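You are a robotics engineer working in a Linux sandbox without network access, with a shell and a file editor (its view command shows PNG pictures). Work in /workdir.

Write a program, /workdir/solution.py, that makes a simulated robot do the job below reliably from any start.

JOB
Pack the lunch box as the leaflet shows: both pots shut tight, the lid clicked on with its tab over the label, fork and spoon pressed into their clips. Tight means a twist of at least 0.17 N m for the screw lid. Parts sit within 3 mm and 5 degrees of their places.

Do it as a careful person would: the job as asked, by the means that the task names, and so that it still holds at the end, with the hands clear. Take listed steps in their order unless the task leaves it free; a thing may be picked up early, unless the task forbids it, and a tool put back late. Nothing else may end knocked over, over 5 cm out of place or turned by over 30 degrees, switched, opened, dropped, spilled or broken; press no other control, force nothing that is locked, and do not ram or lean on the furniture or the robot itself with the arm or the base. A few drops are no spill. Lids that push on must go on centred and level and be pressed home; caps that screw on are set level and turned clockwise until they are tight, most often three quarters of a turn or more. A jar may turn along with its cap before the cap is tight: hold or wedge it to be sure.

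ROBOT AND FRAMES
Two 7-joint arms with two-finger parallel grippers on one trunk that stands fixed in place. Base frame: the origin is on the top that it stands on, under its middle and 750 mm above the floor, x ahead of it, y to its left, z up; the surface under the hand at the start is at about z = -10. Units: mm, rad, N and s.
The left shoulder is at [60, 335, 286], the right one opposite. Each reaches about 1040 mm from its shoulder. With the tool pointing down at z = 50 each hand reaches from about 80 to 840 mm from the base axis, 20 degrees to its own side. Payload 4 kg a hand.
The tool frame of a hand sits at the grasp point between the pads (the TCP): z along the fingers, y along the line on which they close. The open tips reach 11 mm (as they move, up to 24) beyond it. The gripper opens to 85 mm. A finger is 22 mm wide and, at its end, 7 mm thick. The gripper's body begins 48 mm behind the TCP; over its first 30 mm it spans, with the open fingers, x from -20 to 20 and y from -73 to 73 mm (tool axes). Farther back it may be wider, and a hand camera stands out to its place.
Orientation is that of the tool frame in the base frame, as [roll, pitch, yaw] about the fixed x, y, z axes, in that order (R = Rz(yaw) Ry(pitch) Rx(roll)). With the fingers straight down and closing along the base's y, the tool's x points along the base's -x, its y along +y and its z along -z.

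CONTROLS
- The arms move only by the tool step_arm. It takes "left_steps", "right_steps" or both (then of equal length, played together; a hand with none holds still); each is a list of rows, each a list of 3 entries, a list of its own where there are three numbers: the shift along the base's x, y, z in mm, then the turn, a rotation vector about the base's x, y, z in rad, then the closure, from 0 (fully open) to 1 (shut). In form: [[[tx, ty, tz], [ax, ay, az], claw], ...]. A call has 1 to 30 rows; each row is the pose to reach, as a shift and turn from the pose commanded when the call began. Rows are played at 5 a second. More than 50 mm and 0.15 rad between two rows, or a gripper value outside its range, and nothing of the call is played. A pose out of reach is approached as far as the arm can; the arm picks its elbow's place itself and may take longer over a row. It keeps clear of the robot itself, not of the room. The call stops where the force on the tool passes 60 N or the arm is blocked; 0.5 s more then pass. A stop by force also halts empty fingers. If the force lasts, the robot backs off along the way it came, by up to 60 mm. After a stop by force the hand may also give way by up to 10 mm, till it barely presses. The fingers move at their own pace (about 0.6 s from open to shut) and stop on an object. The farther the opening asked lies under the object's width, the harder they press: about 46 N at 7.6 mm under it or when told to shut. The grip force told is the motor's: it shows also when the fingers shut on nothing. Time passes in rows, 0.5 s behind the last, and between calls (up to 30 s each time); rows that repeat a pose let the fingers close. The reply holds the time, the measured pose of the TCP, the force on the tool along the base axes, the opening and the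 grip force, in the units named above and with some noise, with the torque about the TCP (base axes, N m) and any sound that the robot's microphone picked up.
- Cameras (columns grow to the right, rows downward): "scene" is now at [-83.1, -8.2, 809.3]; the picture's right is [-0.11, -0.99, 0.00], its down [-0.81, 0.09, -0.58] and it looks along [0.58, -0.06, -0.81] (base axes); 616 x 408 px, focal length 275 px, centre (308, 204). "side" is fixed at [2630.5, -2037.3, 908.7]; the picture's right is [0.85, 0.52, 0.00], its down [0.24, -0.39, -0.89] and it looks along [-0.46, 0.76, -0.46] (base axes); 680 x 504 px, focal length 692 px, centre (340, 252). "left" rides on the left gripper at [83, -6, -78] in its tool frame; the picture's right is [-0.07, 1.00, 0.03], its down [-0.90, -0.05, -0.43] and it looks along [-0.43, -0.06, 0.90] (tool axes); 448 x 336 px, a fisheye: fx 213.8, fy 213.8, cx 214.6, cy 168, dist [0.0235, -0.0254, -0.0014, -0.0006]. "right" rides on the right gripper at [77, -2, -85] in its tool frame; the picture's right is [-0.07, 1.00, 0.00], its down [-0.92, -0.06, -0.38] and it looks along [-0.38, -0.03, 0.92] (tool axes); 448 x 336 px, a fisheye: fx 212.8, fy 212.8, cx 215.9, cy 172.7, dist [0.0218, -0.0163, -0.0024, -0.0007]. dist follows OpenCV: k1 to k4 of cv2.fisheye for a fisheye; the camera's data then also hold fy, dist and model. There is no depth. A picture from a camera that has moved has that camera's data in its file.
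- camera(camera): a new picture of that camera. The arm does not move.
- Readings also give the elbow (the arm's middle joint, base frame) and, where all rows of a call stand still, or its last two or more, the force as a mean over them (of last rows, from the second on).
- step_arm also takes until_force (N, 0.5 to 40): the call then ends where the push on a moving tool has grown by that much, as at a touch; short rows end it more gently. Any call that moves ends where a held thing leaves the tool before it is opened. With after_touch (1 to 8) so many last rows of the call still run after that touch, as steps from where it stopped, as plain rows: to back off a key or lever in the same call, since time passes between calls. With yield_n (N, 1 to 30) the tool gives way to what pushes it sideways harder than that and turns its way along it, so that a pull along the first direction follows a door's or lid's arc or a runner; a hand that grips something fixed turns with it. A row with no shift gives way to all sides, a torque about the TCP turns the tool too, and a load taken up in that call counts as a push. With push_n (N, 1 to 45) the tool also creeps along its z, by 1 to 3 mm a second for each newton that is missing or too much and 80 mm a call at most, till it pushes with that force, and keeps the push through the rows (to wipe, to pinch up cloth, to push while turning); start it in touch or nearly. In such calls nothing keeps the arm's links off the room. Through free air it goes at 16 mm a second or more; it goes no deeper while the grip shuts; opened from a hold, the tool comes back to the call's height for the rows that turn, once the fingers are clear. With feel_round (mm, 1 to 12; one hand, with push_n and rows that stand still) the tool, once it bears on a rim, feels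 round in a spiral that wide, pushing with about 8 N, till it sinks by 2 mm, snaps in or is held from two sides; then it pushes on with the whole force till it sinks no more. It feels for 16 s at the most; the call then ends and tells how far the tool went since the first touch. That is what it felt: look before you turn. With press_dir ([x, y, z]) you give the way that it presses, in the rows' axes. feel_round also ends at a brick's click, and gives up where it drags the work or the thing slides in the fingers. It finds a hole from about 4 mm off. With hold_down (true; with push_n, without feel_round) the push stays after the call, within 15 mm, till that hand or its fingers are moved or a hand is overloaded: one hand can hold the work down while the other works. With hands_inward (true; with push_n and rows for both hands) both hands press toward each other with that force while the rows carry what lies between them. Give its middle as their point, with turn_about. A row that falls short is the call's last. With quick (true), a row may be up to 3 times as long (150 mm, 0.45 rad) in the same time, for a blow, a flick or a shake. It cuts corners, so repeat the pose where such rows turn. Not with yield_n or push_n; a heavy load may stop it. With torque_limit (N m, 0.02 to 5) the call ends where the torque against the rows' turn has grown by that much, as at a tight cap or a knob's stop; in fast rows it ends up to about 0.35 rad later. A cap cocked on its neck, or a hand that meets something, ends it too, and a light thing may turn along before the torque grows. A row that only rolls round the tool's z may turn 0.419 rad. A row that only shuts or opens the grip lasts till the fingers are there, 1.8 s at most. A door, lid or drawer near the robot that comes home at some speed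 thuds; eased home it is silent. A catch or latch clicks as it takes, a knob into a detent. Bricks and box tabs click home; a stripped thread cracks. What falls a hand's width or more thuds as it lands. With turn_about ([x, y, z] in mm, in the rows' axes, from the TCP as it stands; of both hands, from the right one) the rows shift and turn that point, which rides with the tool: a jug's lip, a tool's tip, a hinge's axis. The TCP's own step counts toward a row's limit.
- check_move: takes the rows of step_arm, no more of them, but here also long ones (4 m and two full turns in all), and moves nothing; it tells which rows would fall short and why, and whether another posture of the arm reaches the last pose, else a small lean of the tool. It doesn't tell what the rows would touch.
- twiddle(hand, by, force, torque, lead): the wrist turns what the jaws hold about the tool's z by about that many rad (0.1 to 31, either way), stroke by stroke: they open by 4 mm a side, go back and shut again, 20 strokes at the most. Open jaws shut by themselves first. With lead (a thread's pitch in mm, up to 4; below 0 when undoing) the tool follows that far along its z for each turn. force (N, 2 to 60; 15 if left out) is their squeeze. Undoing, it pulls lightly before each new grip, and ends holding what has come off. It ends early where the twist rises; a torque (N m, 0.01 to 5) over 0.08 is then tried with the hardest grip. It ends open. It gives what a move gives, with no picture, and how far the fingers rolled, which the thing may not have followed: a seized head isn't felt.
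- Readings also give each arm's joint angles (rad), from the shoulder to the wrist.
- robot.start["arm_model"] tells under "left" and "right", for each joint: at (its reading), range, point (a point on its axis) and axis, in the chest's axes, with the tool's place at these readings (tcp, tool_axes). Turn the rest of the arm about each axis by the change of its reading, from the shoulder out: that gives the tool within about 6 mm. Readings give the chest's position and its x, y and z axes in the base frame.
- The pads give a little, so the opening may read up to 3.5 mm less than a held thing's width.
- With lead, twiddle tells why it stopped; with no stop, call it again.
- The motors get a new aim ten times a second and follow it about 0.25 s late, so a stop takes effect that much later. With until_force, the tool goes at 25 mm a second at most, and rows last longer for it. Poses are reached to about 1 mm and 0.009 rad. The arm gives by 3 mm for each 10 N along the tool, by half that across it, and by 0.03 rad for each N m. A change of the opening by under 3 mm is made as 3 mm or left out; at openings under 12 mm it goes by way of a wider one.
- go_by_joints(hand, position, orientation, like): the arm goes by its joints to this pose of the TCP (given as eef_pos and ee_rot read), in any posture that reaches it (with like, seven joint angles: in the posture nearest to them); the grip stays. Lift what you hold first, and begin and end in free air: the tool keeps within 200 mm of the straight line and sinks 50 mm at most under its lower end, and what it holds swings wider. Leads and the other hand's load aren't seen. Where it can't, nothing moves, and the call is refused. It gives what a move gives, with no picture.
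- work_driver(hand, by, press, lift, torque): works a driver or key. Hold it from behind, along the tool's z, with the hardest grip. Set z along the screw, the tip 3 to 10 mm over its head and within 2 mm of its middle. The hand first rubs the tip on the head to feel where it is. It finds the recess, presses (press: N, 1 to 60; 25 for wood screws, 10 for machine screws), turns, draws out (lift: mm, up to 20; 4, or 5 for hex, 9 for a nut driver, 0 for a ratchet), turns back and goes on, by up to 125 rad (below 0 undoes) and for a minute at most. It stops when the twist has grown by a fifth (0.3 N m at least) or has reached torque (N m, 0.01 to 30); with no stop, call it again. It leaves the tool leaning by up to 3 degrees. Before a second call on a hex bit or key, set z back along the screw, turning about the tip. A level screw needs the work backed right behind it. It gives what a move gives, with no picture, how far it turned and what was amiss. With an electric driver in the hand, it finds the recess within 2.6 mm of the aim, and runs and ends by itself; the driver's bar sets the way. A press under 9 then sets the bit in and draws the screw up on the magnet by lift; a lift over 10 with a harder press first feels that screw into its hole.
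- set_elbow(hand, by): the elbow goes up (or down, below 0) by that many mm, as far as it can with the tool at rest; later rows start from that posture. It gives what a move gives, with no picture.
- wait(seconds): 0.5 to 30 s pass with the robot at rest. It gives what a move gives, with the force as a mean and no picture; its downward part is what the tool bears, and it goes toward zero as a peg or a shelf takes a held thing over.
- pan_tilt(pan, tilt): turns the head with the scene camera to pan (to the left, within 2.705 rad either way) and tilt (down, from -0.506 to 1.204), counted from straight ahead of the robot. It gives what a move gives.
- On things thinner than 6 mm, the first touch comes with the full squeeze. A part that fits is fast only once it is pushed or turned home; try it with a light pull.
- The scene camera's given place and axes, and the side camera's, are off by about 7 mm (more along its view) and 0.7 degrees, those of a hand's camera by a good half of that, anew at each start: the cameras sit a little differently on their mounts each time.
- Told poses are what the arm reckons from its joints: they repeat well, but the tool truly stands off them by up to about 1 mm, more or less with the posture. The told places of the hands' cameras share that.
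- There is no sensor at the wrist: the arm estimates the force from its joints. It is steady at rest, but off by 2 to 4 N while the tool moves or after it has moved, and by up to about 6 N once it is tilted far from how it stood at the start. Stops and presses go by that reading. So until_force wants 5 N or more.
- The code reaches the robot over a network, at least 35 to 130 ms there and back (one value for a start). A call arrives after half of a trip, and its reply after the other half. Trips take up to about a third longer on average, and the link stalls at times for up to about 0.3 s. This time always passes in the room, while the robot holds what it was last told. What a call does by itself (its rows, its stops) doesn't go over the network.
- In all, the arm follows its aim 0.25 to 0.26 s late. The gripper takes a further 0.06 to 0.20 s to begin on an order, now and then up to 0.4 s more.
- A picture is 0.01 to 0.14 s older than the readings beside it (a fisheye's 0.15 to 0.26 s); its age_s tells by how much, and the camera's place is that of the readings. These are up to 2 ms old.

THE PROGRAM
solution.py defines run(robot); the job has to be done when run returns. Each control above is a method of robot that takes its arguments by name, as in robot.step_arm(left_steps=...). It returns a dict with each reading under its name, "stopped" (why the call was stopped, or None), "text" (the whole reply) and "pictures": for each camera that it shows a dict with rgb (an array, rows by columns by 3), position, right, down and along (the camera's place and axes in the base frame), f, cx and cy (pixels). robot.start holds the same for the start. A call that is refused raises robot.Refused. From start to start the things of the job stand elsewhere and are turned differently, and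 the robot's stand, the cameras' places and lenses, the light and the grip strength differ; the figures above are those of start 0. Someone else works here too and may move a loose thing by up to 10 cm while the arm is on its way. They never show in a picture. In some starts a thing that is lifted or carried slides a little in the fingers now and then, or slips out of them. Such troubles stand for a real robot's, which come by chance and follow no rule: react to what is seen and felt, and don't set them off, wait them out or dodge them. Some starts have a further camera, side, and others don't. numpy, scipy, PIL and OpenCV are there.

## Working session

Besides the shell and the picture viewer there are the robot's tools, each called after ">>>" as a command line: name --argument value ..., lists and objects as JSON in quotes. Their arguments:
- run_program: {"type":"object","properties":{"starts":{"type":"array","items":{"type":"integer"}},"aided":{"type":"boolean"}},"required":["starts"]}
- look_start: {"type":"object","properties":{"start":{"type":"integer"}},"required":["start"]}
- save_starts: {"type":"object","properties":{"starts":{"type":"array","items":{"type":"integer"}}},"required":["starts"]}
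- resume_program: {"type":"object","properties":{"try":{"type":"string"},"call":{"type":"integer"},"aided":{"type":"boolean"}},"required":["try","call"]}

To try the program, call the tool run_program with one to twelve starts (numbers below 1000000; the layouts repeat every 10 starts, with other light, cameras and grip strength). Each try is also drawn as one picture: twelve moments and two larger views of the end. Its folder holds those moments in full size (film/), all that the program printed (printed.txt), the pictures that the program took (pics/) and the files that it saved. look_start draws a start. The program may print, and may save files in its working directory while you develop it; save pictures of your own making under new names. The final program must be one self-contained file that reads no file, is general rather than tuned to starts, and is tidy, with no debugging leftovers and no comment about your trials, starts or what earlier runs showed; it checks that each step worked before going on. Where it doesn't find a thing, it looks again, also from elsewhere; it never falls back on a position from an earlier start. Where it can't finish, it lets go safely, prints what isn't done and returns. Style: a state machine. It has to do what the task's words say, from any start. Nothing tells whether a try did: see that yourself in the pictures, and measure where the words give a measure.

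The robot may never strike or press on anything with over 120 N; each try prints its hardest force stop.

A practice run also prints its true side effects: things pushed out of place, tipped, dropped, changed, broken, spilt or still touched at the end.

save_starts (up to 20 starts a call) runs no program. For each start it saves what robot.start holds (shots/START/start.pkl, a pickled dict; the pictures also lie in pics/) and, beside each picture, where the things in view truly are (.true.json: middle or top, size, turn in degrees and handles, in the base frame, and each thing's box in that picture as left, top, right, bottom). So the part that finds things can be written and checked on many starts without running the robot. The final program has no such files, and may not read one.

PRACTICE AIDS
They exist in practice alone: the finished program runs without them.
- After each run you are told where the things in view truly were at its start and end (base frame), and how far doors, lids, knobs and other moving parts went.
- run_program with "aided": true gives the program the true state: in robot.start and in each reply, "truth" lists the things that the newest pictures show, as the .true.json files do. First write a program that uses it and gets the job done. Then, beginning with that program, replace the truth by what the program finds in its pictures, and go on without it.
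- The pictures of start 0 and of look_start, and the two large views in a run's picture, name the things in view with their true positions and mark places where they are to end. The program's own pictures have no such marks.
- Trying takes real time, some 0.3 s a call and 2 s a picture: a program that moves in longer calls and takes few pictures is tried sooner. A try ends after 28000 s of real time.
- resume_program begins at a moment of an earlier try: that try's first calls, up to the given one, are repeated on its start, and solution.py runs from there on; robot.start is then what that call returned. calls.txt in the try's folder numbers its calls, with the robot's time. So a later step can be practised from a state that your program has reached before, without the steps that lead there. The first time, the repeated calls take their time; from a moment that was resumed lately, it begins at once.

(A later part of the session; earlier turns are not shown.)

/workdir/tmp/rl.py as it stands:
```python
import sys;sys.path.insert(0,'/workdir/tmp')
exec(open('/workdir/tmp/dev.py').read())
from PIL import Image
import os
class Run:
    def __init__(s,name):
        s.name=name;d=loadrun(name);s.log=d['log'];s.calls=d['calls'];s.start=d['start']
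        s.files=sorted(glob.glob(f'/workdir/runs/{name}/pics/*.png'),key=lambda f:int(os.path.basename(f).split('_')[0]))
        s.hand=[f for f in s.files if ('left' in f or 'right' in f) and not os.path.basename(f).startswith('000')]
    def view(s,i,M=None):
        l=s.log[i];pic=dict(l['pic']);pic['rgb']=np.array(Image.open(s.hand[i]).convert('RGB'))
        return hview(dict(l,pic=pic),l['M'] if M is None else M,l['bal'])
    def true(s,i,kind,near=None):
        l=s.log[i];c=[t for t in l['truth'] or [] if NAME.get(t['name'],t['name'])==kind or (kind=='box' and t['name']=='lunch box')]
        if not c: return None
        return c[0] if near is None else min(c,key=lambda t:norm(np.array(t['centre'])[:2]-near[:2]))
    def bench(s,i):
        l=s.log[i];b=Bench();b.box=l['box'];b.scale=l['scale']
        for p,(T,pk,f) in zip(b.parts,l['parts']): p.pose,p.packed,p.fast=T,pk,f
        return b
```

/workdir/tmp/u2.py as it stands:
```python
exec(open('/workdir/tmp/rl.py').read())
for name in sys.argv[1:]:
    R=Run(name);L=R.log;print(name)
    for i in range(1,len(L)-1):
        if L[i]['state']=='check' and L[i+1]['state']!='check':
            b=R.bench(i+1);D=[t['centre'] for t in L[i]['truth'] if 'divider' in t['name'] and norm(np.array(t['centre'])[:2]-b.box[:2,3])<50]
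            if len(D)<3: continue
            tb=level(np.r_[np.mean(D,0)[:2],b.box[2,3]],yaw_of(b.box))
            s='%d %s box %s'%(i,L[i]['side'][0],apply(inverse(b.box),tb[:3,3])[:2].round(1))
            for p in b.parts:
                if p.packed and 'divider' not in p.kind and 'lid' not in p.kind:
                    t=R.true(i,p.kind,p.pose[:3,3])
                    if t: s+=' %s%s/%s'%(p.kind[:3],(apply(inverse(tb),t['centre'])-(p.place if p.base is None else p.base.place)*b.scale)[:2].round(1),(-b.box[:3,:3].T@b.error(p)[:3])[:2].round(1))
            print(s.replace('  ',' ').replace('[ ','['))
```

View /workdir/start0/pics/000_scene.png

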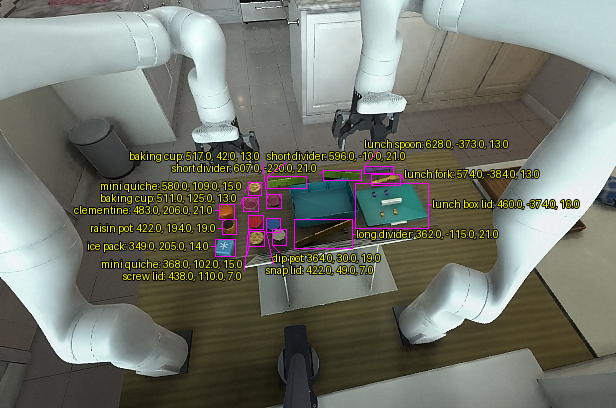

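```bash
cd /workdir && cut -c1-190 runs/019_start0/trace.txt
```

```text
   4   16.2 find_box left 
  21   51.3    touch left 5.36
  40   89.9    touch right 5.76
  41   91.3 calibrate m 90 95 90 95 [ 485.2  -130.85    1.76] 1.0009620055510928 [(array([ 2.66,  3.35,  1.22, -0.23, -0.22,  0.24]), array([0.99, 1.01, 1.  ])), (array([ 4.68,  2.44,  0.54,
  44   96.4 find_label right 
  62  133.4 take_stock []
  62  133.4 == LOCATE long divider
  67  162.1 locate left m 98 2 true-est [-0.6  0.2 -0.2] yaw 0.7 tilt 0 gap 84.7 0.1 w -0.3
  78  173.0 grasp left m 100 true-est [-0.6  0.2 -0.2] yaw -0.3 tilt 0 gap 2.9 40.5 w -0.3
  81  177.3    in hand 0.97 [-0.7  0.4 -2.9  0.  -2.3  0.5] 0.95 [-0.3  1.3 -0.3  0.   0.1  0.2] true-est [ 0.2  1.3 -0.2] yaw 0.5 tilt 0 gap 2.9
  82  178.9 carry left m 96 94 99
  89  190.3    met at -0.1 [-0.  0.]
  91  192.3 seat -> RELEASE d [-0.25  0.42 -0.2 ] push 8.9 w -0.7 yaw -180
 102  212.8 check right m 95 98 lon[0.3 0.2]-0.1 true-est [1.  1.4 0.4] yaw -0.2 tilt 0
 102  212.8 == LOCATE short divider
 107  221.3 locate right m 98 7 true-est [ 0.5 -0.9 -0.2] yaw -0.1 tilt 0 gap 84.7 0.1 w 1.1
 115  229.7 grasp right m 100 true-est [ 0.6 -1.8 -0.2] yaw -0.1 tilt 0 gap 2.9 40.7 w 1.2
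 118  235.3    in hand 1.00 [ 1.2 -0.3  1.2  0.  -2.5 -0.2] 0.97 [ 1.6 -0.3  1.2  0.  -1.9 -0.2] true-est [-0.2 -0.5 -0.5] yaw -0.3 tilt 0 gap 2.9
 119  237.1 carry right m 100 96 86
 127  249.1    met at -0.2 [0. 0.]
 128  250.1 seat -> RELEASE d [ 0.51  0.3  -0.2 ] push 9.9 w -0.3 yaw -90
 137  265.2 check right m 95 95 79 sho[ 0.1 -2.9]0.2 true-est [ 0.4 -1.7  0.4] yaw -0.0 tilt 0
 137  265.2 == LOCATE short divider
 141  272.6 locate right m 98 0 true-est [ 0.2 -1.4 -0.2] yaw -0.2 tilt 0 gap 84.7 0.1 w 1.2
 152  283.4 grasp right m 94 true-est [ 0.5 -0.4 -0.2] yaw -0.2 tilt 0 gap 2.9 40.1 w 1.2
 155  288.3    in hand 0.97 [ 0.  -0.3  0.3  0.  -0.5 -0.2] 0.97 [-0.1 -0.5  1.3  0.  -0.9 -0.2] true-est [-1.3 -0.8  0.4] yaw 0.6 tilt 0 gap 2.9
 156  289.9 carry right m 96 96 83
 164  302.0    met at -0.0 [ 0. -0.]
 166  303.8 seat -> RELEASE d [-0.1   0.52 -0.2 ] push 9.2 w -0.5 yaw -90
 175  318.2 check right m 97 97 79 80 sho[ 0.1 -2.5]-0.0 sho[-0.2  3. ]-0.0 true-est [0.7 4.5 0.4] yaw -0.2 tilt 0
 175  318.2 == LOCATE raisin pot
 179  324.6 locate right m 90 true-est [-0.5 -0.6  0.1] yaw 0.0 tilt 0 gap 85.1 0.2 w -0.1
 190  335.4 grasp right m 92 true-est [ 0.3 -1.3  0.1] yaw 0.0 tilt 0 gap 44.0 44.3 w -0.1
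 193  341.3    in hand 0.82 [-0.9 -0.   0.2  0.   1.1  0. ] 0.98 [-0.3 -0.3 -0.3  0.   1.3  0. ] true-est [ 1.2 -1.8 -0.9] yaw 0.0 tilt 0 gap 44.0
 194  343.0 carry right m 81 97 67
 200  350.8 seat -> RELEASE d [-0.33  0.65  0.5 ] push -0.5 w 0.6 yaw -45
 209  364.0 check right m 93 98 79 78 79 sho[ 0.1 -2.7]0.1 sho[-0.4  3.3]0.0 rai[-0.5  1.4] true-est [0.1 2.  0.1] yaw 0.0 tilt 0
 209  364.0 == LOCATE dip pot
 213  372.1 locate right m 89 true-est [-1.5 -1.2  0.1] yaw 0.0 tilt 0 gap 85.1 0.1 w -0.0
 221  380.3 grasp right m 61 true-est [-0.9 -0.4  0.1] yaw 0.0 tilt 0 gap 40.5 26.5 w -0.0
 224  385.6    in hand 0.36 [-1.4  0.1  2.   0.  -0.7 -0. ] 0.83 [-1.4 -0.4  2.1  0.  -0.2  0. ] true-est [-0.3 -1.   0. ] yaw 0.0 tilt 0 gap 40.5
 225  387.2 carry right m 36 82 88
 232  395.9 seat -> RELEASE d [-0.75 -0.18  0.1 ] push -0.6 w 0.6 yaw -45
 241  409.8 check right m 92 98 72 79 79 96 sho[ 0.2 -2.8]0.1 sho[-0.2  3.2]0.2 rai[-0.4  1.3] dip[ 0.4 -0.3] true-est [0.3 1.5 0.1] yaw 0.0 tilt 0
 241  409.8 == LOCATE screw lid
 245  418.0 locate right m 100 true-est [-0.7 -1.4  0.1] yaw 0.0 tilt 0 gap 85.1 0.0 w 0.0
 256  429.6 grasp right m 93 true-est [-0.1 -0.6  0.1] yaw 0.0 tilt 0 gap 47.5 45.2 w 0.0
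 259  435.1    in hand 0.99 [ 1.   0.2 -1.6  0.   0.2 -0. ] 1.00 [ 1.5 -0.6 -2.1  0.  -0.1 -0. ] true-est [ 0.2  0.1 -0.6] yaw 0.0 tilt 0 gap 47.5
 260  437.0 carry right m 98 100 100 100
 265  442.7    met at 4.7 [-0.  0.]
 267  444.5 seat -> RELEASE d [-0.36 -0.79  4.47] push 8.6 w -1.0 yaw -135
 276  457.6 check right m 93 95 65 74 87 61 sho[-0.  -4.6]0.1 rai[0.8 0.9] scr[0. 0.] true-est [1.3 1.8 1.4] yaw 0.0 tilt 0
 276  457.6 == SCREW screw lid
 286  470.3    excess 5.52 push 13.1 [-0.08  0.28 -0.16]
 287  477.2    excess 2.96 push 14.2 [ 0.08 -0.09 -0.13]
 297  495.2    excess 2.76 push 12.7 [-0.15 -0.04 -0.08]
 298  502.1    excess 0.76 push 15.3 [ 0.24  0.11 -0.13]
 310  521.2    excess 1.02 push 12.3 [-0.03  0.06 -0.17]
 311  528.1    excess 0.86 push 16.9 [ 0.01  0.26 -0.15]
 312  529.7 screw right m 99 72 99 100 99 100
 329  557.7    ! stopped in row 7 (right hand): the held thing left the tool; the commanded pose is now the measured one 
 337  567.0    ! stopped in row 2 (right hand): the torque grew by the amount asked; the commanded pose is now the measured one 
 345  577.2    ! stopped in row 2 (right hand): the torque grew by the amount asked; the commanded pose is now the measured one 
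 346  578.7 tighten right m 100 100
 352  587.7 check right m 91 96 78 77 85 79 sho[ 0. -3.]0.2 sho[-0.7 -3.2]0.1 rai[3.6 1.1] scr[0. 0.] true-est [1.  1.7 0.9] yaw 0.0 tilt 0
 352  587.7 == NUDGE screw lid
 362  604.5 nudge right m 98 88
 368  613.4 check right m 94 97 74 77 95 70 sho[ 0.1 -4.2]0.1 sho[-0.3 -3.8]0.1 rai[0.8 0.3] scr[0. 0.] true-est [1.2 1.5 0.9] yaw 0.0 tilt 0
 368  613.4 == LOCATE snap lid
 372  620.3 locate right m 100 true-est [-0.9 -0.2 -0. ] yaw 0.0 tilt 0 gap 85.1 0.1 w -0.5
 383  632.0 grasp right m 80 true-est [-0.6 -1.2 -0. ] yaw 0.0 tilt 0 gap 47.5 46.0 w -0.5
 386  637.2    in hand 0.97 [ 2.3 -0.1 -1.3  0.  -1.3 -0. ] 1.00 [ 2.8 -0.2 -2.1  0.  -0.7  0. ] true-est [ 1.2 -0.8 -0.7] yaw 0.0 tilt 0 gap 47.5
 387  639.0 carry right m 97 100 92 89
 390  643.6    met at 1.6 [-0.  0.]
 392  645.4 seat -> RELEASE d [ 0.08 -0.22  1.27] push 11.6 w 0.6 yaw -45
 401  658.6 check right m 96 97 72 79 87 83 sho[ 0.3 -3.5]0.1 sho[-0.3 -4. ]0.1 dip[-0.3 -0.8] sna[0. 0.] true-est [1.3 0.5 0.9] yaw 0.0 tilt 0
 401  658.6 == SNAP snap lid
 412  674.1    !  heard: snap
 412  674.1    excess 0.49 push 33.1 [ 0.3   0.12 -0.1 ]
 413  676.1 snap right m 100 75
 419  686.9 check right m 94 95 73 79 75 79 sho[ 0.3 -4.1]0.1 sho[-0.3 -3.6]0.1 dip[ 0.  -2.2] sna[0. 0.] true-est [0.7 1.1 1.2] yaw 0.0 tilt 0
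 419  686.9 == NUDGE snap lid
 430  703.1 nudge right m 100 92
 436  712.6 check right m 96 91 59 58 77 72 73 sho[-0.1 -4.2]0.1 sho[-0.3 -3.9]0.3 dip[ 0.4 -1.1] sna[0. 0.] true-est [0.2 0.4 1.2] yaw 0.0 tilt 0
 436  712.6 == LOCATE baking cup
 440  720.4 locate right m 100 true-est [-1.3 -1.1 -0.7] yaw 0.0 tilt 0 gap 85.1 0.0 w -0.2
 451  731.4 grasp right m 88 true-est [-0.5 -0.6 -1.7] yaw 0.0 tilt 0 gap 36.7 1.6 w -0.2
 454  736.7    in hand 0.57 [-3.3  1.7  5.2  0.   2.4  0. ] 0.45 [-2.2  1.7  4.1  0.   2.3  0. ] true-est [ 0.2  0.6 -1.4] yaw 0.0 tilt 1 gap 36.3
 455  738.4 carry right m 57 45 86
 463  747.6 seat -> RELEASE d [ 0.14 -0.43  0.5 ] push 1.2 w -1.1 yaw -135
 472  761.0 check right m 96 98 72 73 81 81 99 sho[ 0.3 -3.4]-0.1 sho[-0.3 -3.5]0.1 dip[ 1.  -0.9] bak[1.1 0.3] true-est [ 0.2  1.5 -0.1] yaw 0.0 tilt 0
 472  761.0 == LOCATE baking cup
 476  767.0 locate right m 100 true-est [-1.1 -1.4 -0.7] yaw 0.0 tilt 0 gap 85.1 0.0 w -0.1
 483  774.8 grasp right m 91 true-est [-0.3 -0.9 -1.7] yaw 0.0 tilt 0 gap 34.8 3.3 w -0.1
 484  776.4    ! stopped in row 3 (right hand): the held thing left the tool; the commanded pose is now the measured one 
 487  780.2    in hand 0.32 [ 1.4  0.1 -1.3  0.   0.9 -0. ] 0.38 [-0.6  2.2  2.7  0.   2.4  0. ] true-est [ 0.7 -1.8  1.6] yaw 0.0 tilt 7 gap 34.3
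 488  781.8 carry right m 32 38 93
 496  791.1 seat -> RELEASE d [-0.67 -0.24  1.7 ] push 1.5 w 0.4 yaw -45
 505  804.5 check right m 96 97 55 55 71 76 71 99 100 sho[-0.1 -2.1]-0.1 sho[-0.2 -3.6]0.0 dip[ 0.6 -1.1] bak[-0.2  0.3] true-est [ 0.2  1.6 -0.1] yaw 0.0 tilt 0
 505  804.5 == LOCATE quiche
 509  812.6 locate right m 100 true-est [-1.2 -1.2 -0.6] yaw 0.0 tilt 0 gap 85.1 0.1 w -0.1
 519  823.8    ! stopped in row 1 (right hand): the held thing left the tool; the commanded pose is now the measured one 
 522  825.7 grasp right m 100 true-est [-0.9  0.2 -0.6] yaw 0.0 tilt 0 gap 43.1 1.9 w -0.1
 525  830.8    in hand 0.86 [-2.2  0.2  1.8  0.   1.1 -0. ] 0.85 [-1.3 -0.8  1.2  0.   0.6 -0. ] true-est [-0.2 -0.  -0.3] yaw 0.0 tilt 0 gap 43.1
 526  832.6 carry right m 85 85 93 100
 534  841.9 seat -> RELEASE d [-0.12 -0.16  1.2 ] push -0.8 w -1.1 yaw -135
 543  855.1 check right m 96 93 61 68 76 72 80 100 88 sho[-0.1 -2.8]0.1 dip[ 0.5 -1.2] bak[ 1.  -0.2] qui[0.7 1.7] true-est [0.8 1.9 0.2] yaw 0.0 tilt 0
 543  855.1 == LOCATE quiche
 547  863.3 locate right m 94 true-est [-1.2  0.8 -0.2] yaw 0.0 tilt 0 gap 85.1 0.1 w -1.1
 558  873.4 grasp right m 62 true-est [-1.2  0.8 -0.2] yaw 0.0 tilt 0 gap 42.5 11.2 w -1.1
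 559  874.5    ! stopped in row 1 (right hand): the held thing left the tool; the commanded pose is now the measured one 
 562  879.5    in hand 0.57 [-3.6 -0.9  4.2  0.  -0.3 -0. ] 0.84 [-1.5 -0.1  3.3  0.   0.7 -0. ] true-est [ 0.1 -1.3  1.7] yaw 0.0 tilt 0 gap 43.6
 563  883.4 carry right m 57 84 92 100
 571  892.4 seat -> RELEASE d [-0.15  0.87  1.3 ] push 2.7 w -1.1 yaw -135
 580  905.8 check right m 95 97 66 68 87 75 85 100 92 sho[-0.3 -2.5]-0.1 bak[0.9 0.1] qui[-0.4  0.9] true-est [1.3 1.7 0.2] yaw 0.0 tilt 0
 580  905.8 == LOCATE quiche
 584  911.7 locate right m 100 true-est [-0.8 -0.4 -0.6] yaw 0.0 tilt 0 gap 85.1 0.2 w -0.1
 595  922.5 grasp right m 100 true-est [-0.1  0.3 -0.6] yaw 0.0 tilt 0 gap 44.0 2.4 w -0.1
 598  928.0    in hand 0.95 [-2.  -0.4  1.7  0.   1.5  0. ] 0.92 [-2.3 -0.7  1.8  0.   1.3  0. ] true-est [-0.7  0.4 -0.2] yaw 0.0 tilt 0 gap 44.0
 599  930.0 carry right m 95 92 91 100
 607  939.2 seat -> RELEASE d [0.43 0.22 0.5 ] push 1.4 w -1.2 yaw -135
 616  952.5 check right m 93 97 70 66 81 76 83 71 88 92 sho[-0.1 -3.4]-0.1 bak[0.1 0.5] qui[-0.9  0.6] true-est [1.  0.8 0.2] yaw 0.0 tilt 0
 616  952.5 == LOCATE ice pack
 620  958.8 locate right m 97 57 true-est [-1.2  0.7  0.1] yaw 0.1 tilt 0 gap 85.1 0.0 w -1.3
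 629  968.3 grasp right m 98 true-est [-1.2  0.7  0.1] yaw 0.1 tilt 0 gap 51.3 27.1 w -1.3
 632  974.0    in hand 0.97 [-0.4 -0.4 -0.5  0.   0.5  0. ] 0.96 [-0.9  0.3 -0.9  0.   0.  -0. ] true-est [-0.1 -1.2 -0. ] yaw -0.1 tilt 0 gap 51.3
 633  975.7 carry right m 97 96 68
 641  983.8 seat -> RELEASE d [-0.04 -0.17 27.4 ] push 0.3 w 1.1 yaw -0
 650  996.6 check right m 94 96 70 63 77 77 75 85 90 96 87 sho[-0.2 -2.6]-0.0 sho[-0. -4.]-0.1 ice[ 2.6 -1. ]-0.6 true-est [-0.2  1.9  0.1] yaw -0.1 tilt 0
 650  996.6 == NUDGE ice pack
 662 1015.1 nudge right m 99 98
 668 1024.8 check right m 95 95 63 64 78 77 88 82 91 92 89 sho[-0.3 -2.7]0.1 sho[-0.1 -3.6]0.1 ice[-0.4  0.2]-0.0 true-est [0.4 1.7 0.1] yaw 0.4 tilt 0
 668 1024.8 == LOCATE clementine
 674 1035.6 locate left m 100 true-est [-1.3  0.3 -0.2] yaw 0.0 tilt 0 gap 85.1 0.0 w 0.1
 685 1046.4 grasp left m 98 true-est [-1.3  0.2 -0.2] yaw 0.0 tilt 0 gap 48.0 5.0 w 0.1
 688 1051.5    in hand 1.00 [-1.3  0.3  1.9  0.  -0.7 -0. ] 0.99 [-1.8  0.1  2.4  0.   0.1  0. ] true-est [-0.7  0.2  0.3] yaw 0.0 tilt 0 gap 48.0
 689 1055.4 carry left m 100 98 95
 694 1062.2 seat -> RELEASE d [-0.03  0.3   0.3 ] push -0.1 w -1.5 yaw 135
 705 1083.4 check right m 94 96 63 59 59 88 75 81 77 88 96 90 100 sho[-0.4 -2.1]-0.0 sho[ 0.  -4.3]-0.0 cle[-0.2  0.9] true-est [1.2 1.6 0.4] yaw 0.0 tilt 0
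 705 1083.4 == LOCATE box lid
 709 1088.4 locate right m 95 true-est [-0.7  0.4 -0.5] yaw -0.5 tilt 0 gap 85.1 0.1 w -1.4
 720 1099.9 grasp right m 94 true-est [-0.8  0.4 -0.5] yaw 0.5 tilt 0 gap 13.2 45.1 w -1.4
 724 1108.2    in hand 0.93 [-0.9 -0.2  0.5  0.   0.2  0.1] 0.92 [-0.1 -0.3  0.2  0.   0.2 -0.6] true-est [ 0.9 -1.4 -0.7] yaw 1.0 tilt 0 gap 13.2
 725 1111.0 carry right m 92 91 100
 729 1115.3    met at 6.6 [-0. -0.]
 737 1123.5    met at 1.3 [-0. -1.]
 739 1125.3 seat -> RELEASE d [-0.85  0.03  1.16] push 8.8 w 1.2 yaw -0
 748 1137.6 check right m 95 sho[-0.4 -2.1]-0.0 sho[ 0.  -4.3]-0.0 box[-0.  -0.7]0.0 true-est [0.  1.4 0.8] yaw -0.1 tilt 0
 748 1137.6 == SNAP box lid
 758 1153.0    !  heard: snap
 758 1153.0    excess 1.24 push 34.8 [ 0.15  0.16 -0.19]
 759 1155.0 snap right m 96
 764 1163.8 check right m 95 sho[-0.4 -2.1]-0.0 sho[ 0.  -4.3]-0.0 box[-0.  -0.7]0.0 true-est [1.  1.4 1. ] yaw -0.2 tilt 0
 764 1163.8 == LOCATE fork
 768 1168.5 locate right m 97 9 true-est [-0.5  1.1 -0.8] yaw -0.1 tilt 2 gap 84.7 0.1 w -1.3
 777 1178.4 grasp right m 96 true-est [-0.1 -0.9 -0.8] yaw -0.1 tilt 2 gap 11.2 45.6 w -1.3
 781 1186.5    in hand 0.94 [-0.1 -0.4 -0.7  0.   0.   0.1] 0.87 [-0.2  0.2 -0.8  0.  -0.2 -0. ] true-est [ 0.3 -0.9 -0.8] yaw -0.1 tilt 1 gap 11.2
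 782 1188.3 carry right m 94 86 92
 790 1196.4    met at 0.1 [0. 0.]
 791 1197.4 seat -> RELEASE d [-0.03 -0.01 -0.05] push 6.9 w 1.3 yaw -0
 800 1209.5 check right m 92 81 sho[-0.4 -2.1]-0.0 sho[ 0.  -4.3]-0.0 box[-0.  -0.7]0.0 for[-0.2  0.5]-0.6 true-est [0.2 2.5 1.8] yaw -0.8 tilt 0
 800 1209.5 == SNAP fork
 810 1223.9    !  heard: snap
 810 1223.9    excess 0.24 push 16.1 [ 0.08  0.13 -0.16]
 811 1225.5 snap right m 76 85
 816 1234.7 check right m 91 77 sho[-0.4 -2.1]-0.0 sho[ 0.  -4.3]-0.0 box[-0.  -0.7]0.0 for[-0.2 -0.4]-0.6 true-est [ 0.1  1.5 -0.2] yaw -0.9 tilt 0
 816 1234.7 == LOCATE spoon
 821 1243.0 locate right m 97 11 true-est [ 1.  -0.6  0.3] yaw -0.4 tilt 0 gap 84.7 0.0 w 1.8
 832 1254.4 grasp right m 99 true-est [ 1.  -0.2  0.3] yaw 0.6 tilt 0 gap 11.2 45.8 w 1.8
 835 1259.8    in hand 0.99 [-0.7 -0.2 -0.4  0.   0.7 -0.2] 0.94 [-0.6 -0.   0.4  0.   0.2 -0. ] true-est [ 0.2 -0.8  0.8] yaw 0.5 tilt 2 gap 11.2
 836 1261.6 carry right m 99 93 83
 844 1269.6    met at 2.5 [-0. -0.]
 847 1272.2 seat -> RELEASE d [0.15 0.09 1.25] push 7.7 w 1.2 yaw -0
 856 1284.9 check right m 88 75 76 sho[-0.4 -2.1]-0.0 sho[ 0.  -4.3]-0.0 box[-0.  -0.7]0.0 spo[0.3 0. ]0.2 true-est [0.4 0.9 0.5] yaw 0.0 tilt 0
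 856 1284.9 == SNAP spoon
 867 1300.8    !  heard: snap
 867 1300.8    excess -0.16 push 34.4 [-0.2   0.12 -0.14]
 868 1302.8 snap right m 87 79
 873 1312.1 check right m 87 74 77 sho[-0.4 -2.1]-0.0 sho[ 0.  -4.3]-0.0 box[-0.  -0.7]0.0 spo[0.6 0.1]0.4 true-est [ 0.8  0.7 -0.2] yaw 0.1 tilt 0
 873 1312.1 == FINISH spoon
 875 1316.8 >>> The lunch box is packed.
 875 1316.8 finish right 
```

```bash
cd /workdir && for s in 0 2 9; do python tmp/u2.py 019_start$s | tail -n 7 | cut -c1-330; done
```

```text
129 r box [0.6 1.5] rai[0.1 -0.1]/[-0.2 -0.7] dip[-0.3 -0. ]/[0.1 0.9] bak[-1.3 -0.5]/[-0.9 -0.1] bak[0.2 -0.5]/[0.2 -0.5] qui[-0.3 -0.5]/[0.4 -0.8] qui[0.2 -1.5]/[0.8 -0.6] ice[0.3 0. ]/[0.4 -0.2]
136 r box [0.6 1.5] rai[0.2 -0.2]/[0. -0.5] dip[-0.3 -0.1]/[-0.3 0.7] bak[-1.3 -0.5]/[-0.8 -0.1] bak[0.2 -0.5]/[0. -0.5] qui[-0.3 -0.5]/[0.4 -0.9] qui[0.1 -1.5]/[0.8 -0.5] ice[0.3 0.1]/[0.5 -0.2] cle[0.8 -0.8]/[0.2 -0.9]
143 r box [0.4 2.1] rai[0.7 0.2]/[0. -0.5] dip[0.1 0.3]/[-0.3 0.7] bak[-0.7 -0.8]/[-0.8 -0.1] bak[0.7 0.2]/[0. -0.5] qui[0.3 -0.9]/[0.4 -0.9] qui[1.6 -0.9]/[0.8 -0.5] ice[-0. -0.]/[0.5 -0.2] cle[1.2 -1. ]/[0.2 -0.9]
146 r box [0.3 2.2] rai[0.7 0.3]/[0. -0.5] dip[0.1 0.5]/[-0.3 0.7] bak[-0.8 -0.8]/[-0.8 -0.1] bak[0.7 0.2]/[0. -0.5] qui[0.2 -0.9]/[0.4 -0.9] qui[1.7 -0.9]/[0.8 -0.5] ice[-0.1 -0.2]/[0.5 -0.2] cle[1.3 -1.1]/[0.2 -0.9]
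153 r box [0.2 2.2] rai[0.7 -0.1]/[0. -0.5] dip[0.1 0.1]/[-0.3 0.7] bak[-0.7 -0.2]/[-0.8 -0.1] bak[0.7 -0.2]/[0. -0.5] qui[0.3 -0.3]/[0.4 -0.9] qui[1.6 -1.2]/[0.8 -0.5] ice[-0.1 -0.4]/[0.5 -0.2] cle[1.2 -1.4]/[0.2 -0.9] for[-1.2 -43.7]/[0.2 -0.5]
156 r box [0.2 2.1] rai[0.6 0.1]/[0. -0.5] dip[0.2 0.3]/[-0.3 0.7] bak[-0.8 -0.2]/[-0.8 -0.1] bak[0.8 -0.2]/[0. -0.5] qui[0.2 -0.3]/[0.4 -0.9] qui[1.7 -1.2]/[0.8 -0.5] ice[-0.2 -0.6]/[0.5 -0.2] cle[1.3 -1.6]/[0.2 -0.9] for[-1.3 -43.7]/[0.2 0.4]
163 r box [0. 1.9] rai[0.7 -0.1]/[0. -0.5] dip[0.1 0.1]/[-0.3 0.7] bak[-0.7 -0.2]/[-0.8 -0.1] bak[0.7 -0.2]/[0. -0.5] qui[0.3 -0.3]/[0.4 -0.9] qui[1.6 -1.2]/[0.8 -0.5] ice[1. 0.5]/[0.5 -0.2] cle[1.2 -1.4]/[0.2 -0.9] for[-1.2 -43.7]/[0.3 0.4] spo[-1.8 43.6]/[-0.3 -0. ]
139 r box [-0.2 1.1] rai[-0.9 -0.8]/[-1. -0.5] dip[-0.4 -0.5]/[-0.9 0.2] bak[0. -0.2]/[-0.2 0.5] bak[-0.5 -0.8]/[-0.2 -0.9] qui[0. -0.2]/[0.5 -0.3] qui[0.4 -1.9]/[0.1 0.1] ice[-1.1 -0.4]/[-0.8 -0.2]
146 l box [-0.6 -0.1] rai[-1. -0.6]/[-1.5 -0.6] dip[-0.3 -0.3]/[-1.4 0.2] bak[-0. -0.2]/[0.2 0.8] bak[-0.4 -0.8]/[-0.6 -1.5] qui[-0. -0.2]/[0.1 -0.8] qui[0.5 -1.9]/[0.7 0.7] ice[-1.2 -0.6]/[-0.5 -0.3] cle[-0.5 -1.2]/[-0.6 -0.6]
153 r box [0.7 1.2] rai[-0.8 -0.6]/[-1.5 -0.6] dip[-0.4 -0.3]/[-1.4 0.2] bak[0.1 0.1]/[0.2 0.8] bak[-0.6 -1.4]/[-0.6 -1.5] qui[0.1 0.1]/[0.1 -0.8] qui[0.4 -1.5]/[0.7 0.7] ice[-1. 0.]/[-0.5 -0.3] cle[0.4 -0.7]/[-0.6 -0.6]
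156 r box [0.6 1.1] rai[-0.8 -0.6]/[-1.5 -0.6] dip[-0.4 -0.3]/[-1.4 0.2] bak[-0.8 0.2]/[0.2 0.8] bak[-0.5 -0.4]/[-0.6 -1.5] qui[0.2 0.1]/[0.1 -0.8] qui[0.4 -1.5]/[0.7 0.7] ice[-0.9 0.1]/[-0.5 -0.3] cle[-0.6 -0.6]/[-0.6 -0.6]
163 r box [0.2 1.1] rai[-0.7 0. ]/[-1.5 -0.6] dip[-0.4 -0.6]/[-1.4 0.2] bak[0.1 -0.2]/[0.2 0.8] bak[-0.6 -0.8]/[-0.6 -1.5] qui[0.1 -0.2]/[0.1 -0.8] qui[0.4 -0.9]/[0.7 0.7] ice[-1. -0.2]/[-0.5 -0.3] cle[0.3 -1. ]/[-0.6 -0.6] for[-1.5 -44. ]/[0.7 0.4]
166 r box [0.3 1.4] rai[-0.7 -0.1]/[-1.5 -0.6] dip[-0.5 -0.7]/[-1.4 0.2] bak[0.2 -0.2]/[0.2 0.8] bak[-0.6 -0.8]/[-0.6 -1.5] qui[0.2 -0.2]/[0.1 -0.8] qui[0.4 -0.9]/[0.7 0.7] ice[-0.9 -0.2]/[-0.5 -0.3] cle[0.3 -0.9]/[-0.6 -0.6] for[-1.4 -44. ]/[0.5 0.1]
173 r box [-0.3 0.9] rai[-0.9 -0.3]/[-1.5 -0.6] dip[-0.9 0. ]/[-1.4 0.2] bak[0.1 0.8]/[0.2 0.8] bak[-0.1 -0.8]/[-0.6 -1.5] qui[0.1 0.8]/[0.1 -0.8] qui[-0.1 -0.8]/[0.7 0.7] ice[-0.1 0. ]/[-0.5 -0.3] cle[0.8 -0.7]/[-0.6 -0.6] for[-0.6 -44.1]/[0.3 0.1] spo[-1.4 44.3]/[-0.4 -0.1]
130 l box [-1.1 -0.2] rai[-1.5 0.3]/[-1.8 -0. ] dip[0.2 -0.6]/[0.1 0.8] bak[-0.4 0.6]/[0. 0.8] bak[-1.  1.2]/[-0.4 1.1] qui[-0.4 0.6]/[-0.9 -1. ] qui[-0.6 -0.8]/[-0.8 -1. ] ice[-0. -0.4]/[-0.3 -1. ]
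137 l box [-0.8 -0.4] rai[-1.4 0.2]/[-1.7 0.1] dip[0.2 -0.7]/[0. 0.7] bak[-0.3 0.6]/[-0.4 0.7] bak[-1.1 1.2]/[-0.4 1. ] qui[-0.3 0.6]/[-0.5 -1. ] qui[-0.7 -0.8]/[-0.4 -1. ] ice[0. -0.2]/[-0.2 -1. ] cle[0.4 -0.4]/[-0.2 -0.2]
144 l box [-1. -0.2] rai[-1.1 -0.6]/[-1.7 0.1] dip[1. -1.3]/[0. 0.7] bak[0. 0.3]/[-0.4 0.7] bak[-1.3 0.8]/[-0.4 1. ] qui[0. 0.3]/[-0.5 -1. ] qui[-1.1 -0.2]/[-0.4 -1. ] ice[0.4 -0.1]/[-0.2 -1. ] cle[0.3 -0.3]/[-0.2 -0.2]
147 r box [0.1 -0. ] rai[-1. -0.9]/[-1.7 0.1] dip[-0.1 -1.8]/[0. 0.7] bak[0.1 0.3]/[-0.4 0.7] bak[-1.4 0.8]/[-0.4 1. ] qui[0.1 0.3]/[-0.5 -1. ] qui[-1.2 -0.2]/[-0.4 -1. ] ice[0.5 0.2]/[-0.2 -1. ] cle[0.1 -0. ]/[-0.2 -0.2]
154 r box [0. 0.1] rai[-0.3 -0.5]/[-1.7 0.1] dip[0.4 -1.4]/[0. 0.7] bak[-0.2 0.5]/[-0.4 0.7] bak[-1.9 1.1]/[-0.4 1. ] qui[-0.2 0.5]/[-0.5 -1. ] qui[-1.4 -0.9]/[-0.4 -1. ] ice[0.2 0.5]/[-0.2 -1. ] cle[-0.3 0.3]/[-0.2 -0.2] for[-1.3 -44.4]/[0.5 -0.3]
157 r box [0.2 -0.1] rai[-0.3 -0.4]/[-1.7 0.1] dip[0.2 -1.4]/[0. 0.7] bak[-0.1 0.8]/[-0.4 0.7] bak[-1.9 0.4]/[-0.4 1. ] qui[-0.1 0.8]/[-0.5 -1. ] qui[-1.6 -0.6]/[-0.4 -1. ] ice[0.4 0.1]/[-0.2 -1. ] cle[-0.5 0.9]/[-0.2 -0.2] for[-1.5 -43.2]/[0.5 0. ]
164 r box [0.4 -0. ] rai[-0.5 -0.8]/[-1.7 0.1] dip[-0.1 -1.8]/[0. 0.7] bak[0.6 0.7]/[-0.4 0.7] bak[-1.4 1.2]/[-0.4 1. ] qui[-0.4 0.4]/[-0.5 -1. ] qui[-0.9 -0.7]/[-0.4 -1. ] ice[-0.  0.7]/[-0.2 -1. ] cle[-0.8 0.5]/[-0.2 -0.2] for[-1.7 -43.6]/[0.5 0.1] spo[-2.7 43.5]/[-0.1 0.2]
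```

```bash
cd /workdir && for r in 016_start0 016_start11 016_start3 016_start6 017_start0 017_start1 017_start11 017_start2 017_start4 017_start5 017_start7 017_start8 019_start1 019_start2 019_start4 019_start5 019_start7 019_start8 019_start9; do echo "== $r $(tail -n 1 runs/$r/trace.txt | cut -c1-30)"; grep -E ">>>|SLID|thud|crack" runs/$r/trace.txt | cut -c1-150; done
```

```text
== 016_start0 1582 2972.3 finish left 
 112  171.0 >>> SEAT: the long divider stops 28 mm over its place
 539  820.6 >>> SCREW: the screw lid still stands 2.2 mm high
 650 1047.2 >>> SCREW: the screw lid still stands 2.1 mm high
 756 1270.0 >>> SCREW: the screw lid still stands 2.1 mm high
 858 1489.2 >>> SCREW: the screw lid still stands 2.0 mm high
1029 1811.8 >>> SCREW: the screw lid still stands 2.2 mm high
1135 2036.2 >>> SCREW: the screw lid still stands 2.2 mm high
1245 2262.1 >>> SCREW: the screw lid still stands 2.2 mm high
1349 2482.7 >>> SCREW: the screw lid still stands 2.3 mm high
1457 2705.5 >>> SCREW: the screw lid still stands 2.3 mm high
1562 2926.2 >>> SCREW: the screw lid still stands 2.3 mm high
1582 2972.3 >>> Not done: screw lid, snap lid, baking cup, baking cup, quiche, quiche, ice pack, clementine, box lid, fork, spoon
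== 016_start11 1213 1965.8 finish left 
 721 1045.2 >>> CARRY: the quiche has slipped from the fingers
 759 1112.5 >>> CARRY: the quiche has slipped from the fingers
 797 1180.7 >>> CARRY: the quiche has slipped from the fingers
 835 1247.6 >>> CARRY: the quiche has slipped from the fingers
 873 1314.6 >>> CARRY: the quiche has slipped from the fingers
 911 1382.6 >>> CARRY: the quiche has slipped from the fingers
 942 1445.2 >>> CARRY: the quiche has slipped from the fingers
 977 1507.2 >>> CARRY: the quiche has slipped from the fingers
1015 1576.6 >>> CARRY: the quiche has slipped from the fingers
1051 1645.7 >>> CARRY: the quiche has slipped from the fingers
1089 1716.5 >>> CARRY: the quiche has slipped from the fingers
1125 1785.3 >>> CARRY: the quiche has slipped from the fingers
1156 1848.7 >>> CARRY: the quiche has slipped from the fingers
1194 1920.2 >>> CARRY: the quiche has slipped from the fingers
1213 1965.8 >>> Not done: quiche, quiche, ice pack, clementine, box lid, fork, spoon
== 016_start3  904 1391.9 finish right 
 814 1188.6 >>> CARRY: the ice pack has slipped from the fingers
 831 1218.7 >>> Not in sight: ice pack
 849 1258.5 >>> Not in sight: ice pack
 867 1298.3 >>> Not in sight: ice pack
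 885 1338.1 >>> Not in sight: ice pack
 903 1378.4 >>> Not in sight: ice pack
 904 1391.9 >>> Not done: ice pack, clementine, box lid, fork, spoon
== 016_start6  770 1153.6 finish left 
 624  884.8 >>> The quiche is not at its place.
 698  995.9 >>> Not in sight: quiche
 715 1024.3 >>> Not in sight: quiche
 733 1063.2 >>> Not in sight: quiche
 751 1100.8 >>> Not in sight: quiche
 769 1141.0 >>> Not in sight: quiche
 770 1153.6 >>> Not done: baking cup, quiche, ice pack, clementine, box lid, fork, spoon
== 017_start0 
  99  188.8 >>> Traceback (most recent call last):
== 017_start1 
  96  181.4 >>> Traceback (most recent call last):
== 017_start11 
  99  181.6 >>> Traceback (most recent call last):
== 017_start2 
 100  179.8 >>> Traceback (most recent call last):
== 017_start4 
 101  195.1 >>> Traceback (most recent call last):
== 017_start5   65  135.7 finish left 
  12   27.4 >>> CALIBRATE: the left arm fell short by 51 mm
  23   48.7 >>> CALIBRATE: the left arm fell short by 50 mm
  33   68.8 >>> CALIBRATE: the left arm fell short by 54 mm
  43   88.9 >>> CALIBRATE: the left arm fell short by 50 mm
  53  108.8 >>> CALIBRATE: the left arm fell short by 49 mm
  63  129.4 >>> CALIBRATE: the left arm fell short by 55 mm
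  65  135.7 >>> Not done: long divider, short divider, short divider, raisin pot, dip pot, screw lid, snap lid, baking cup, baking cup, quiche, quiche
== 017_start7 
 101  181.5 >>> Traceback (most recent call last):
== 017_start8 
 100  183.7 >>> Traceback (most recent call last):
== 019_start1  236  425.5 finish right 
 218  374.7 >>> Not in sight: dip pot
 235  404.7 >>> Not in sight: dip pot
 236  425.5 >>> Not done: dip pot, screw lid, snap lid, baking cup, baking cup, quiche, quiche, ice pack, clementine, box lid, fork, spoon
== 019_start2  923 1365.7 finish right 
 577  877.9    in hand SLID 0.75 [-2.6  0.2  3.3  0.   1.  -0. ] 0.01 [-0.9  0.2 -0.5  0.  -0.7 -0. ] true-est [ -70.2 -229.3   69. ] yaw 0.0 tilt 0 g
 577  877.9 >>> CARRY: the quiche has slipped from the fingers
 923 1365.7 >>> The lunch box is packed.
== 019_start4  645 1111.9 finish left 
 180  331.7 >>> GRASP: the fingers met something on their way down to the raisin pot
 447  786.8    in hand SLID 0.54 [-2.4  0.1  1.7  0.   0.8  0. ] 0.89 [ 3.3 -0.2 -1.1  0.  -2.7 -0. ] true-est [ 1.2 -0.6 -1.5] yaw 0.0 tilt 0 gap 48.
 608 1011.1    in hand SLID 0.55 [-1.1  1.   0.8  0.  -0.6 -0. ] 0.00 [-2.1  2.5 -7.8  0.  -2.3 -0. ] true-est [40.4 -1.9 63.9] yaw 0.0 tilt 0 gap 44.
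 608 1011.1 >>> CARRY: the quiche has slipped from the fingers
 626 1049.1 >>> Not in sight: quiche
 643 1093.6 >>> Not in sight: quiche
 645 1111.9 >>> Not done: baking cup, quiche, quiche, ice pack, clementine, box lid, fork, spoon
== 019_start5  292  445.0 finish left 
 292  445.0 >>> Not done: dip pot, screw lid, snap lid, baking cup, baking cup, quiche, quiche, ice pack, clementine, box lid, fork, spoon
== 019_start7  722 1126.7 finish left 
 225  379.1    !  heard: crack
 684 1039.6 >>> The short divider is not at its place.
 703 1075.0 >>> Not in sight: short divider
 720 1107.0 >>> Not in sight: short divider
 722 1126.7 >>> Not done: short divider, ice pack, clementine, box lid, fork, spoon
== 019_start8  675 1067.1 >>> ValueError: ma
 182  316.8 >>> GRASP: the fingers met something on their way down to the raisin pot
 497  807.3    in hand SLID 0.38 [-2.3 -0.1  4.8  0.   3.  -0. ] 0.00 [0. 0. 0. 0. 0. 0.] true-est [-114.4 -130.5   72.8] yaw 0.0 tilt 0 gap 38.0
 497  807.3 >>> CARRY: the baking cup has slipped from the fingers
 675 1067.1 >>> The baking cup is not at its place.
 675 1067.1 >>> ValueError: matmul: Input operand 0 does not have enough dimensions (has 0, gufunc core with signature (n?,k),(k,m?)->(n?,m?) requires
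== 019_start9  817 1238.5 finish left 
 416  665.5 >>> SNAP: the snap lid has not snapped in and stands 2.3 mm high
 817 1238.5 >>> The lunch box is packed.
```

```bash
cd /workdir && for r in 019_start1 019_start2 019_start4 019_start5 019_start7 019_start8 019_start9; do echo "== $r"; grep -E "met at|== (LOC|NUD)" runs/$r/trace.txt | awk '{ $1="";$2=""; printf "%s;", $0 }' | sed 's/  */ /g; s/== LOCATE/\nL/g; s/== NUDGE/\nN/g' | tr '\n' '|' | cut -c1-900; echo; done
```

```text
== 019_start1
 |L long divider; met at -0.3 [-0. 0.]; |L short divider; met at -0.1 [-0. 0.]; |L short divider; met at 0.2 [0. 0.]; |L raisin pot; |L dip pot;

== 019_start2
 |L long divider; met at 0.1 [ 0. -0.]; |L short divider; met at -0.0 [ 0. -0.]; |L short divider; met at 0.1 [-0. 0.]; |L raisin pot; |L dip pot; |L screw lid; met at 7.1 [0. 0.]; |N screw lid; |L snap lid; met at 7.4 [ 0. -0.]; |N snap lid; |L baking cup; |N baking cup; |L baking cup; |L quiche; |L quiche; |L quiche; |L ice pack; |N ice pack; |L clementine; |L box lid; met at 1.1 [ 0. -0.]; |L fork; met at 4.9 [ 0. -0.]; met at 1.4 [ 0. -1.]; |L spoon; met at 1.6 [0. 0.];

== 019_start4
 |L long divider; met at 0.0 [-0. -0.]; |L short divider; met at 46.4 [-0. 0.]; met at -0.3 [1. 0.]; |L short divider; met at 0.0 [ 0. -0.]; |L raisin pot; |L raisin pot; |L dip pot; |L screw lid; met at 6.9 [ 0. -0.]; |N screw lid; |N screw lid; |L snap lid; met at 7.7 [-0.2 -0. ]; |L baking cup; |L baking cup; |L quiche; |L quiche;

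== 019_start5
 |L long divider; met at -0.1 [-0. 0.]; |L short divider; met at 47.4 [ 0. -0.]; met at 0.3 [-1. -0.]; |L short divider; met at 0.1 [-0. -0.]; |L raisin pot; |L dip pot; |L dip pot; |L dip pot; |L dip pot; |L dip pot; |L dip pot; |L dip pot;

== 019_start7
 |L long divider; met at 0.3 [-0. 0.]; |L short divider; met at 0.1 [-0. 0.]; |L short divider; met at -0.0 [0. 0.]; |L raisin pot; |L dip pot; |N raisin pot; |N raisin pot; |N dip pot; |N dip pot; |N dip pot; |L screw lid; met at 6.0 [-0. 0.]; |L snap lid; met at 7.3 [ 0. -0.]; |N snap lid; |L baking cup; |L baking cup; |N baking cup; |L quiche; |L quiche;

== 019_start8
 |L long divider; met at -0.1 [ 0. -0.]; |L short divider; met at -0.0 [0. 0.]; |L short divider; met at -0.1 [-0. -0.]; |L raisin pot; |L raisin pot; |N raisin pot; |L dip pot; |L screw lid; met at 6.9 [0. 0.]; |N screw lid; |L snap lid; met at 1.8 [ 0. -0.]; |L baking cup; |L baking cup; |L baking cup; |N baking cup; |L quiche; |L quiche;

== 019_start9
 |L long divider; met at -0.1 [ 0. -0.]; |L short divider; met at 0.1 [ 0. -0.]; |L short divider; met at -0.2 [ 0. -0.]; |L raisin pot; |L dip pot; |L screw lid; met at 5.8 [-0. -0.]; |N screw lid; |L snap lid; met at 1.8 [0. 0.]; |L baking cup; |L baking cup; |L quiche; |L quiche; |L quiche; |L quiche; |L ice pack; |L clementine; |L box lid; met at 1.2 [0. 0.]; |L fork; met at 1.0 [-0. 0.]; |L spoon; met at 2.7 [-0. -0.];
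```

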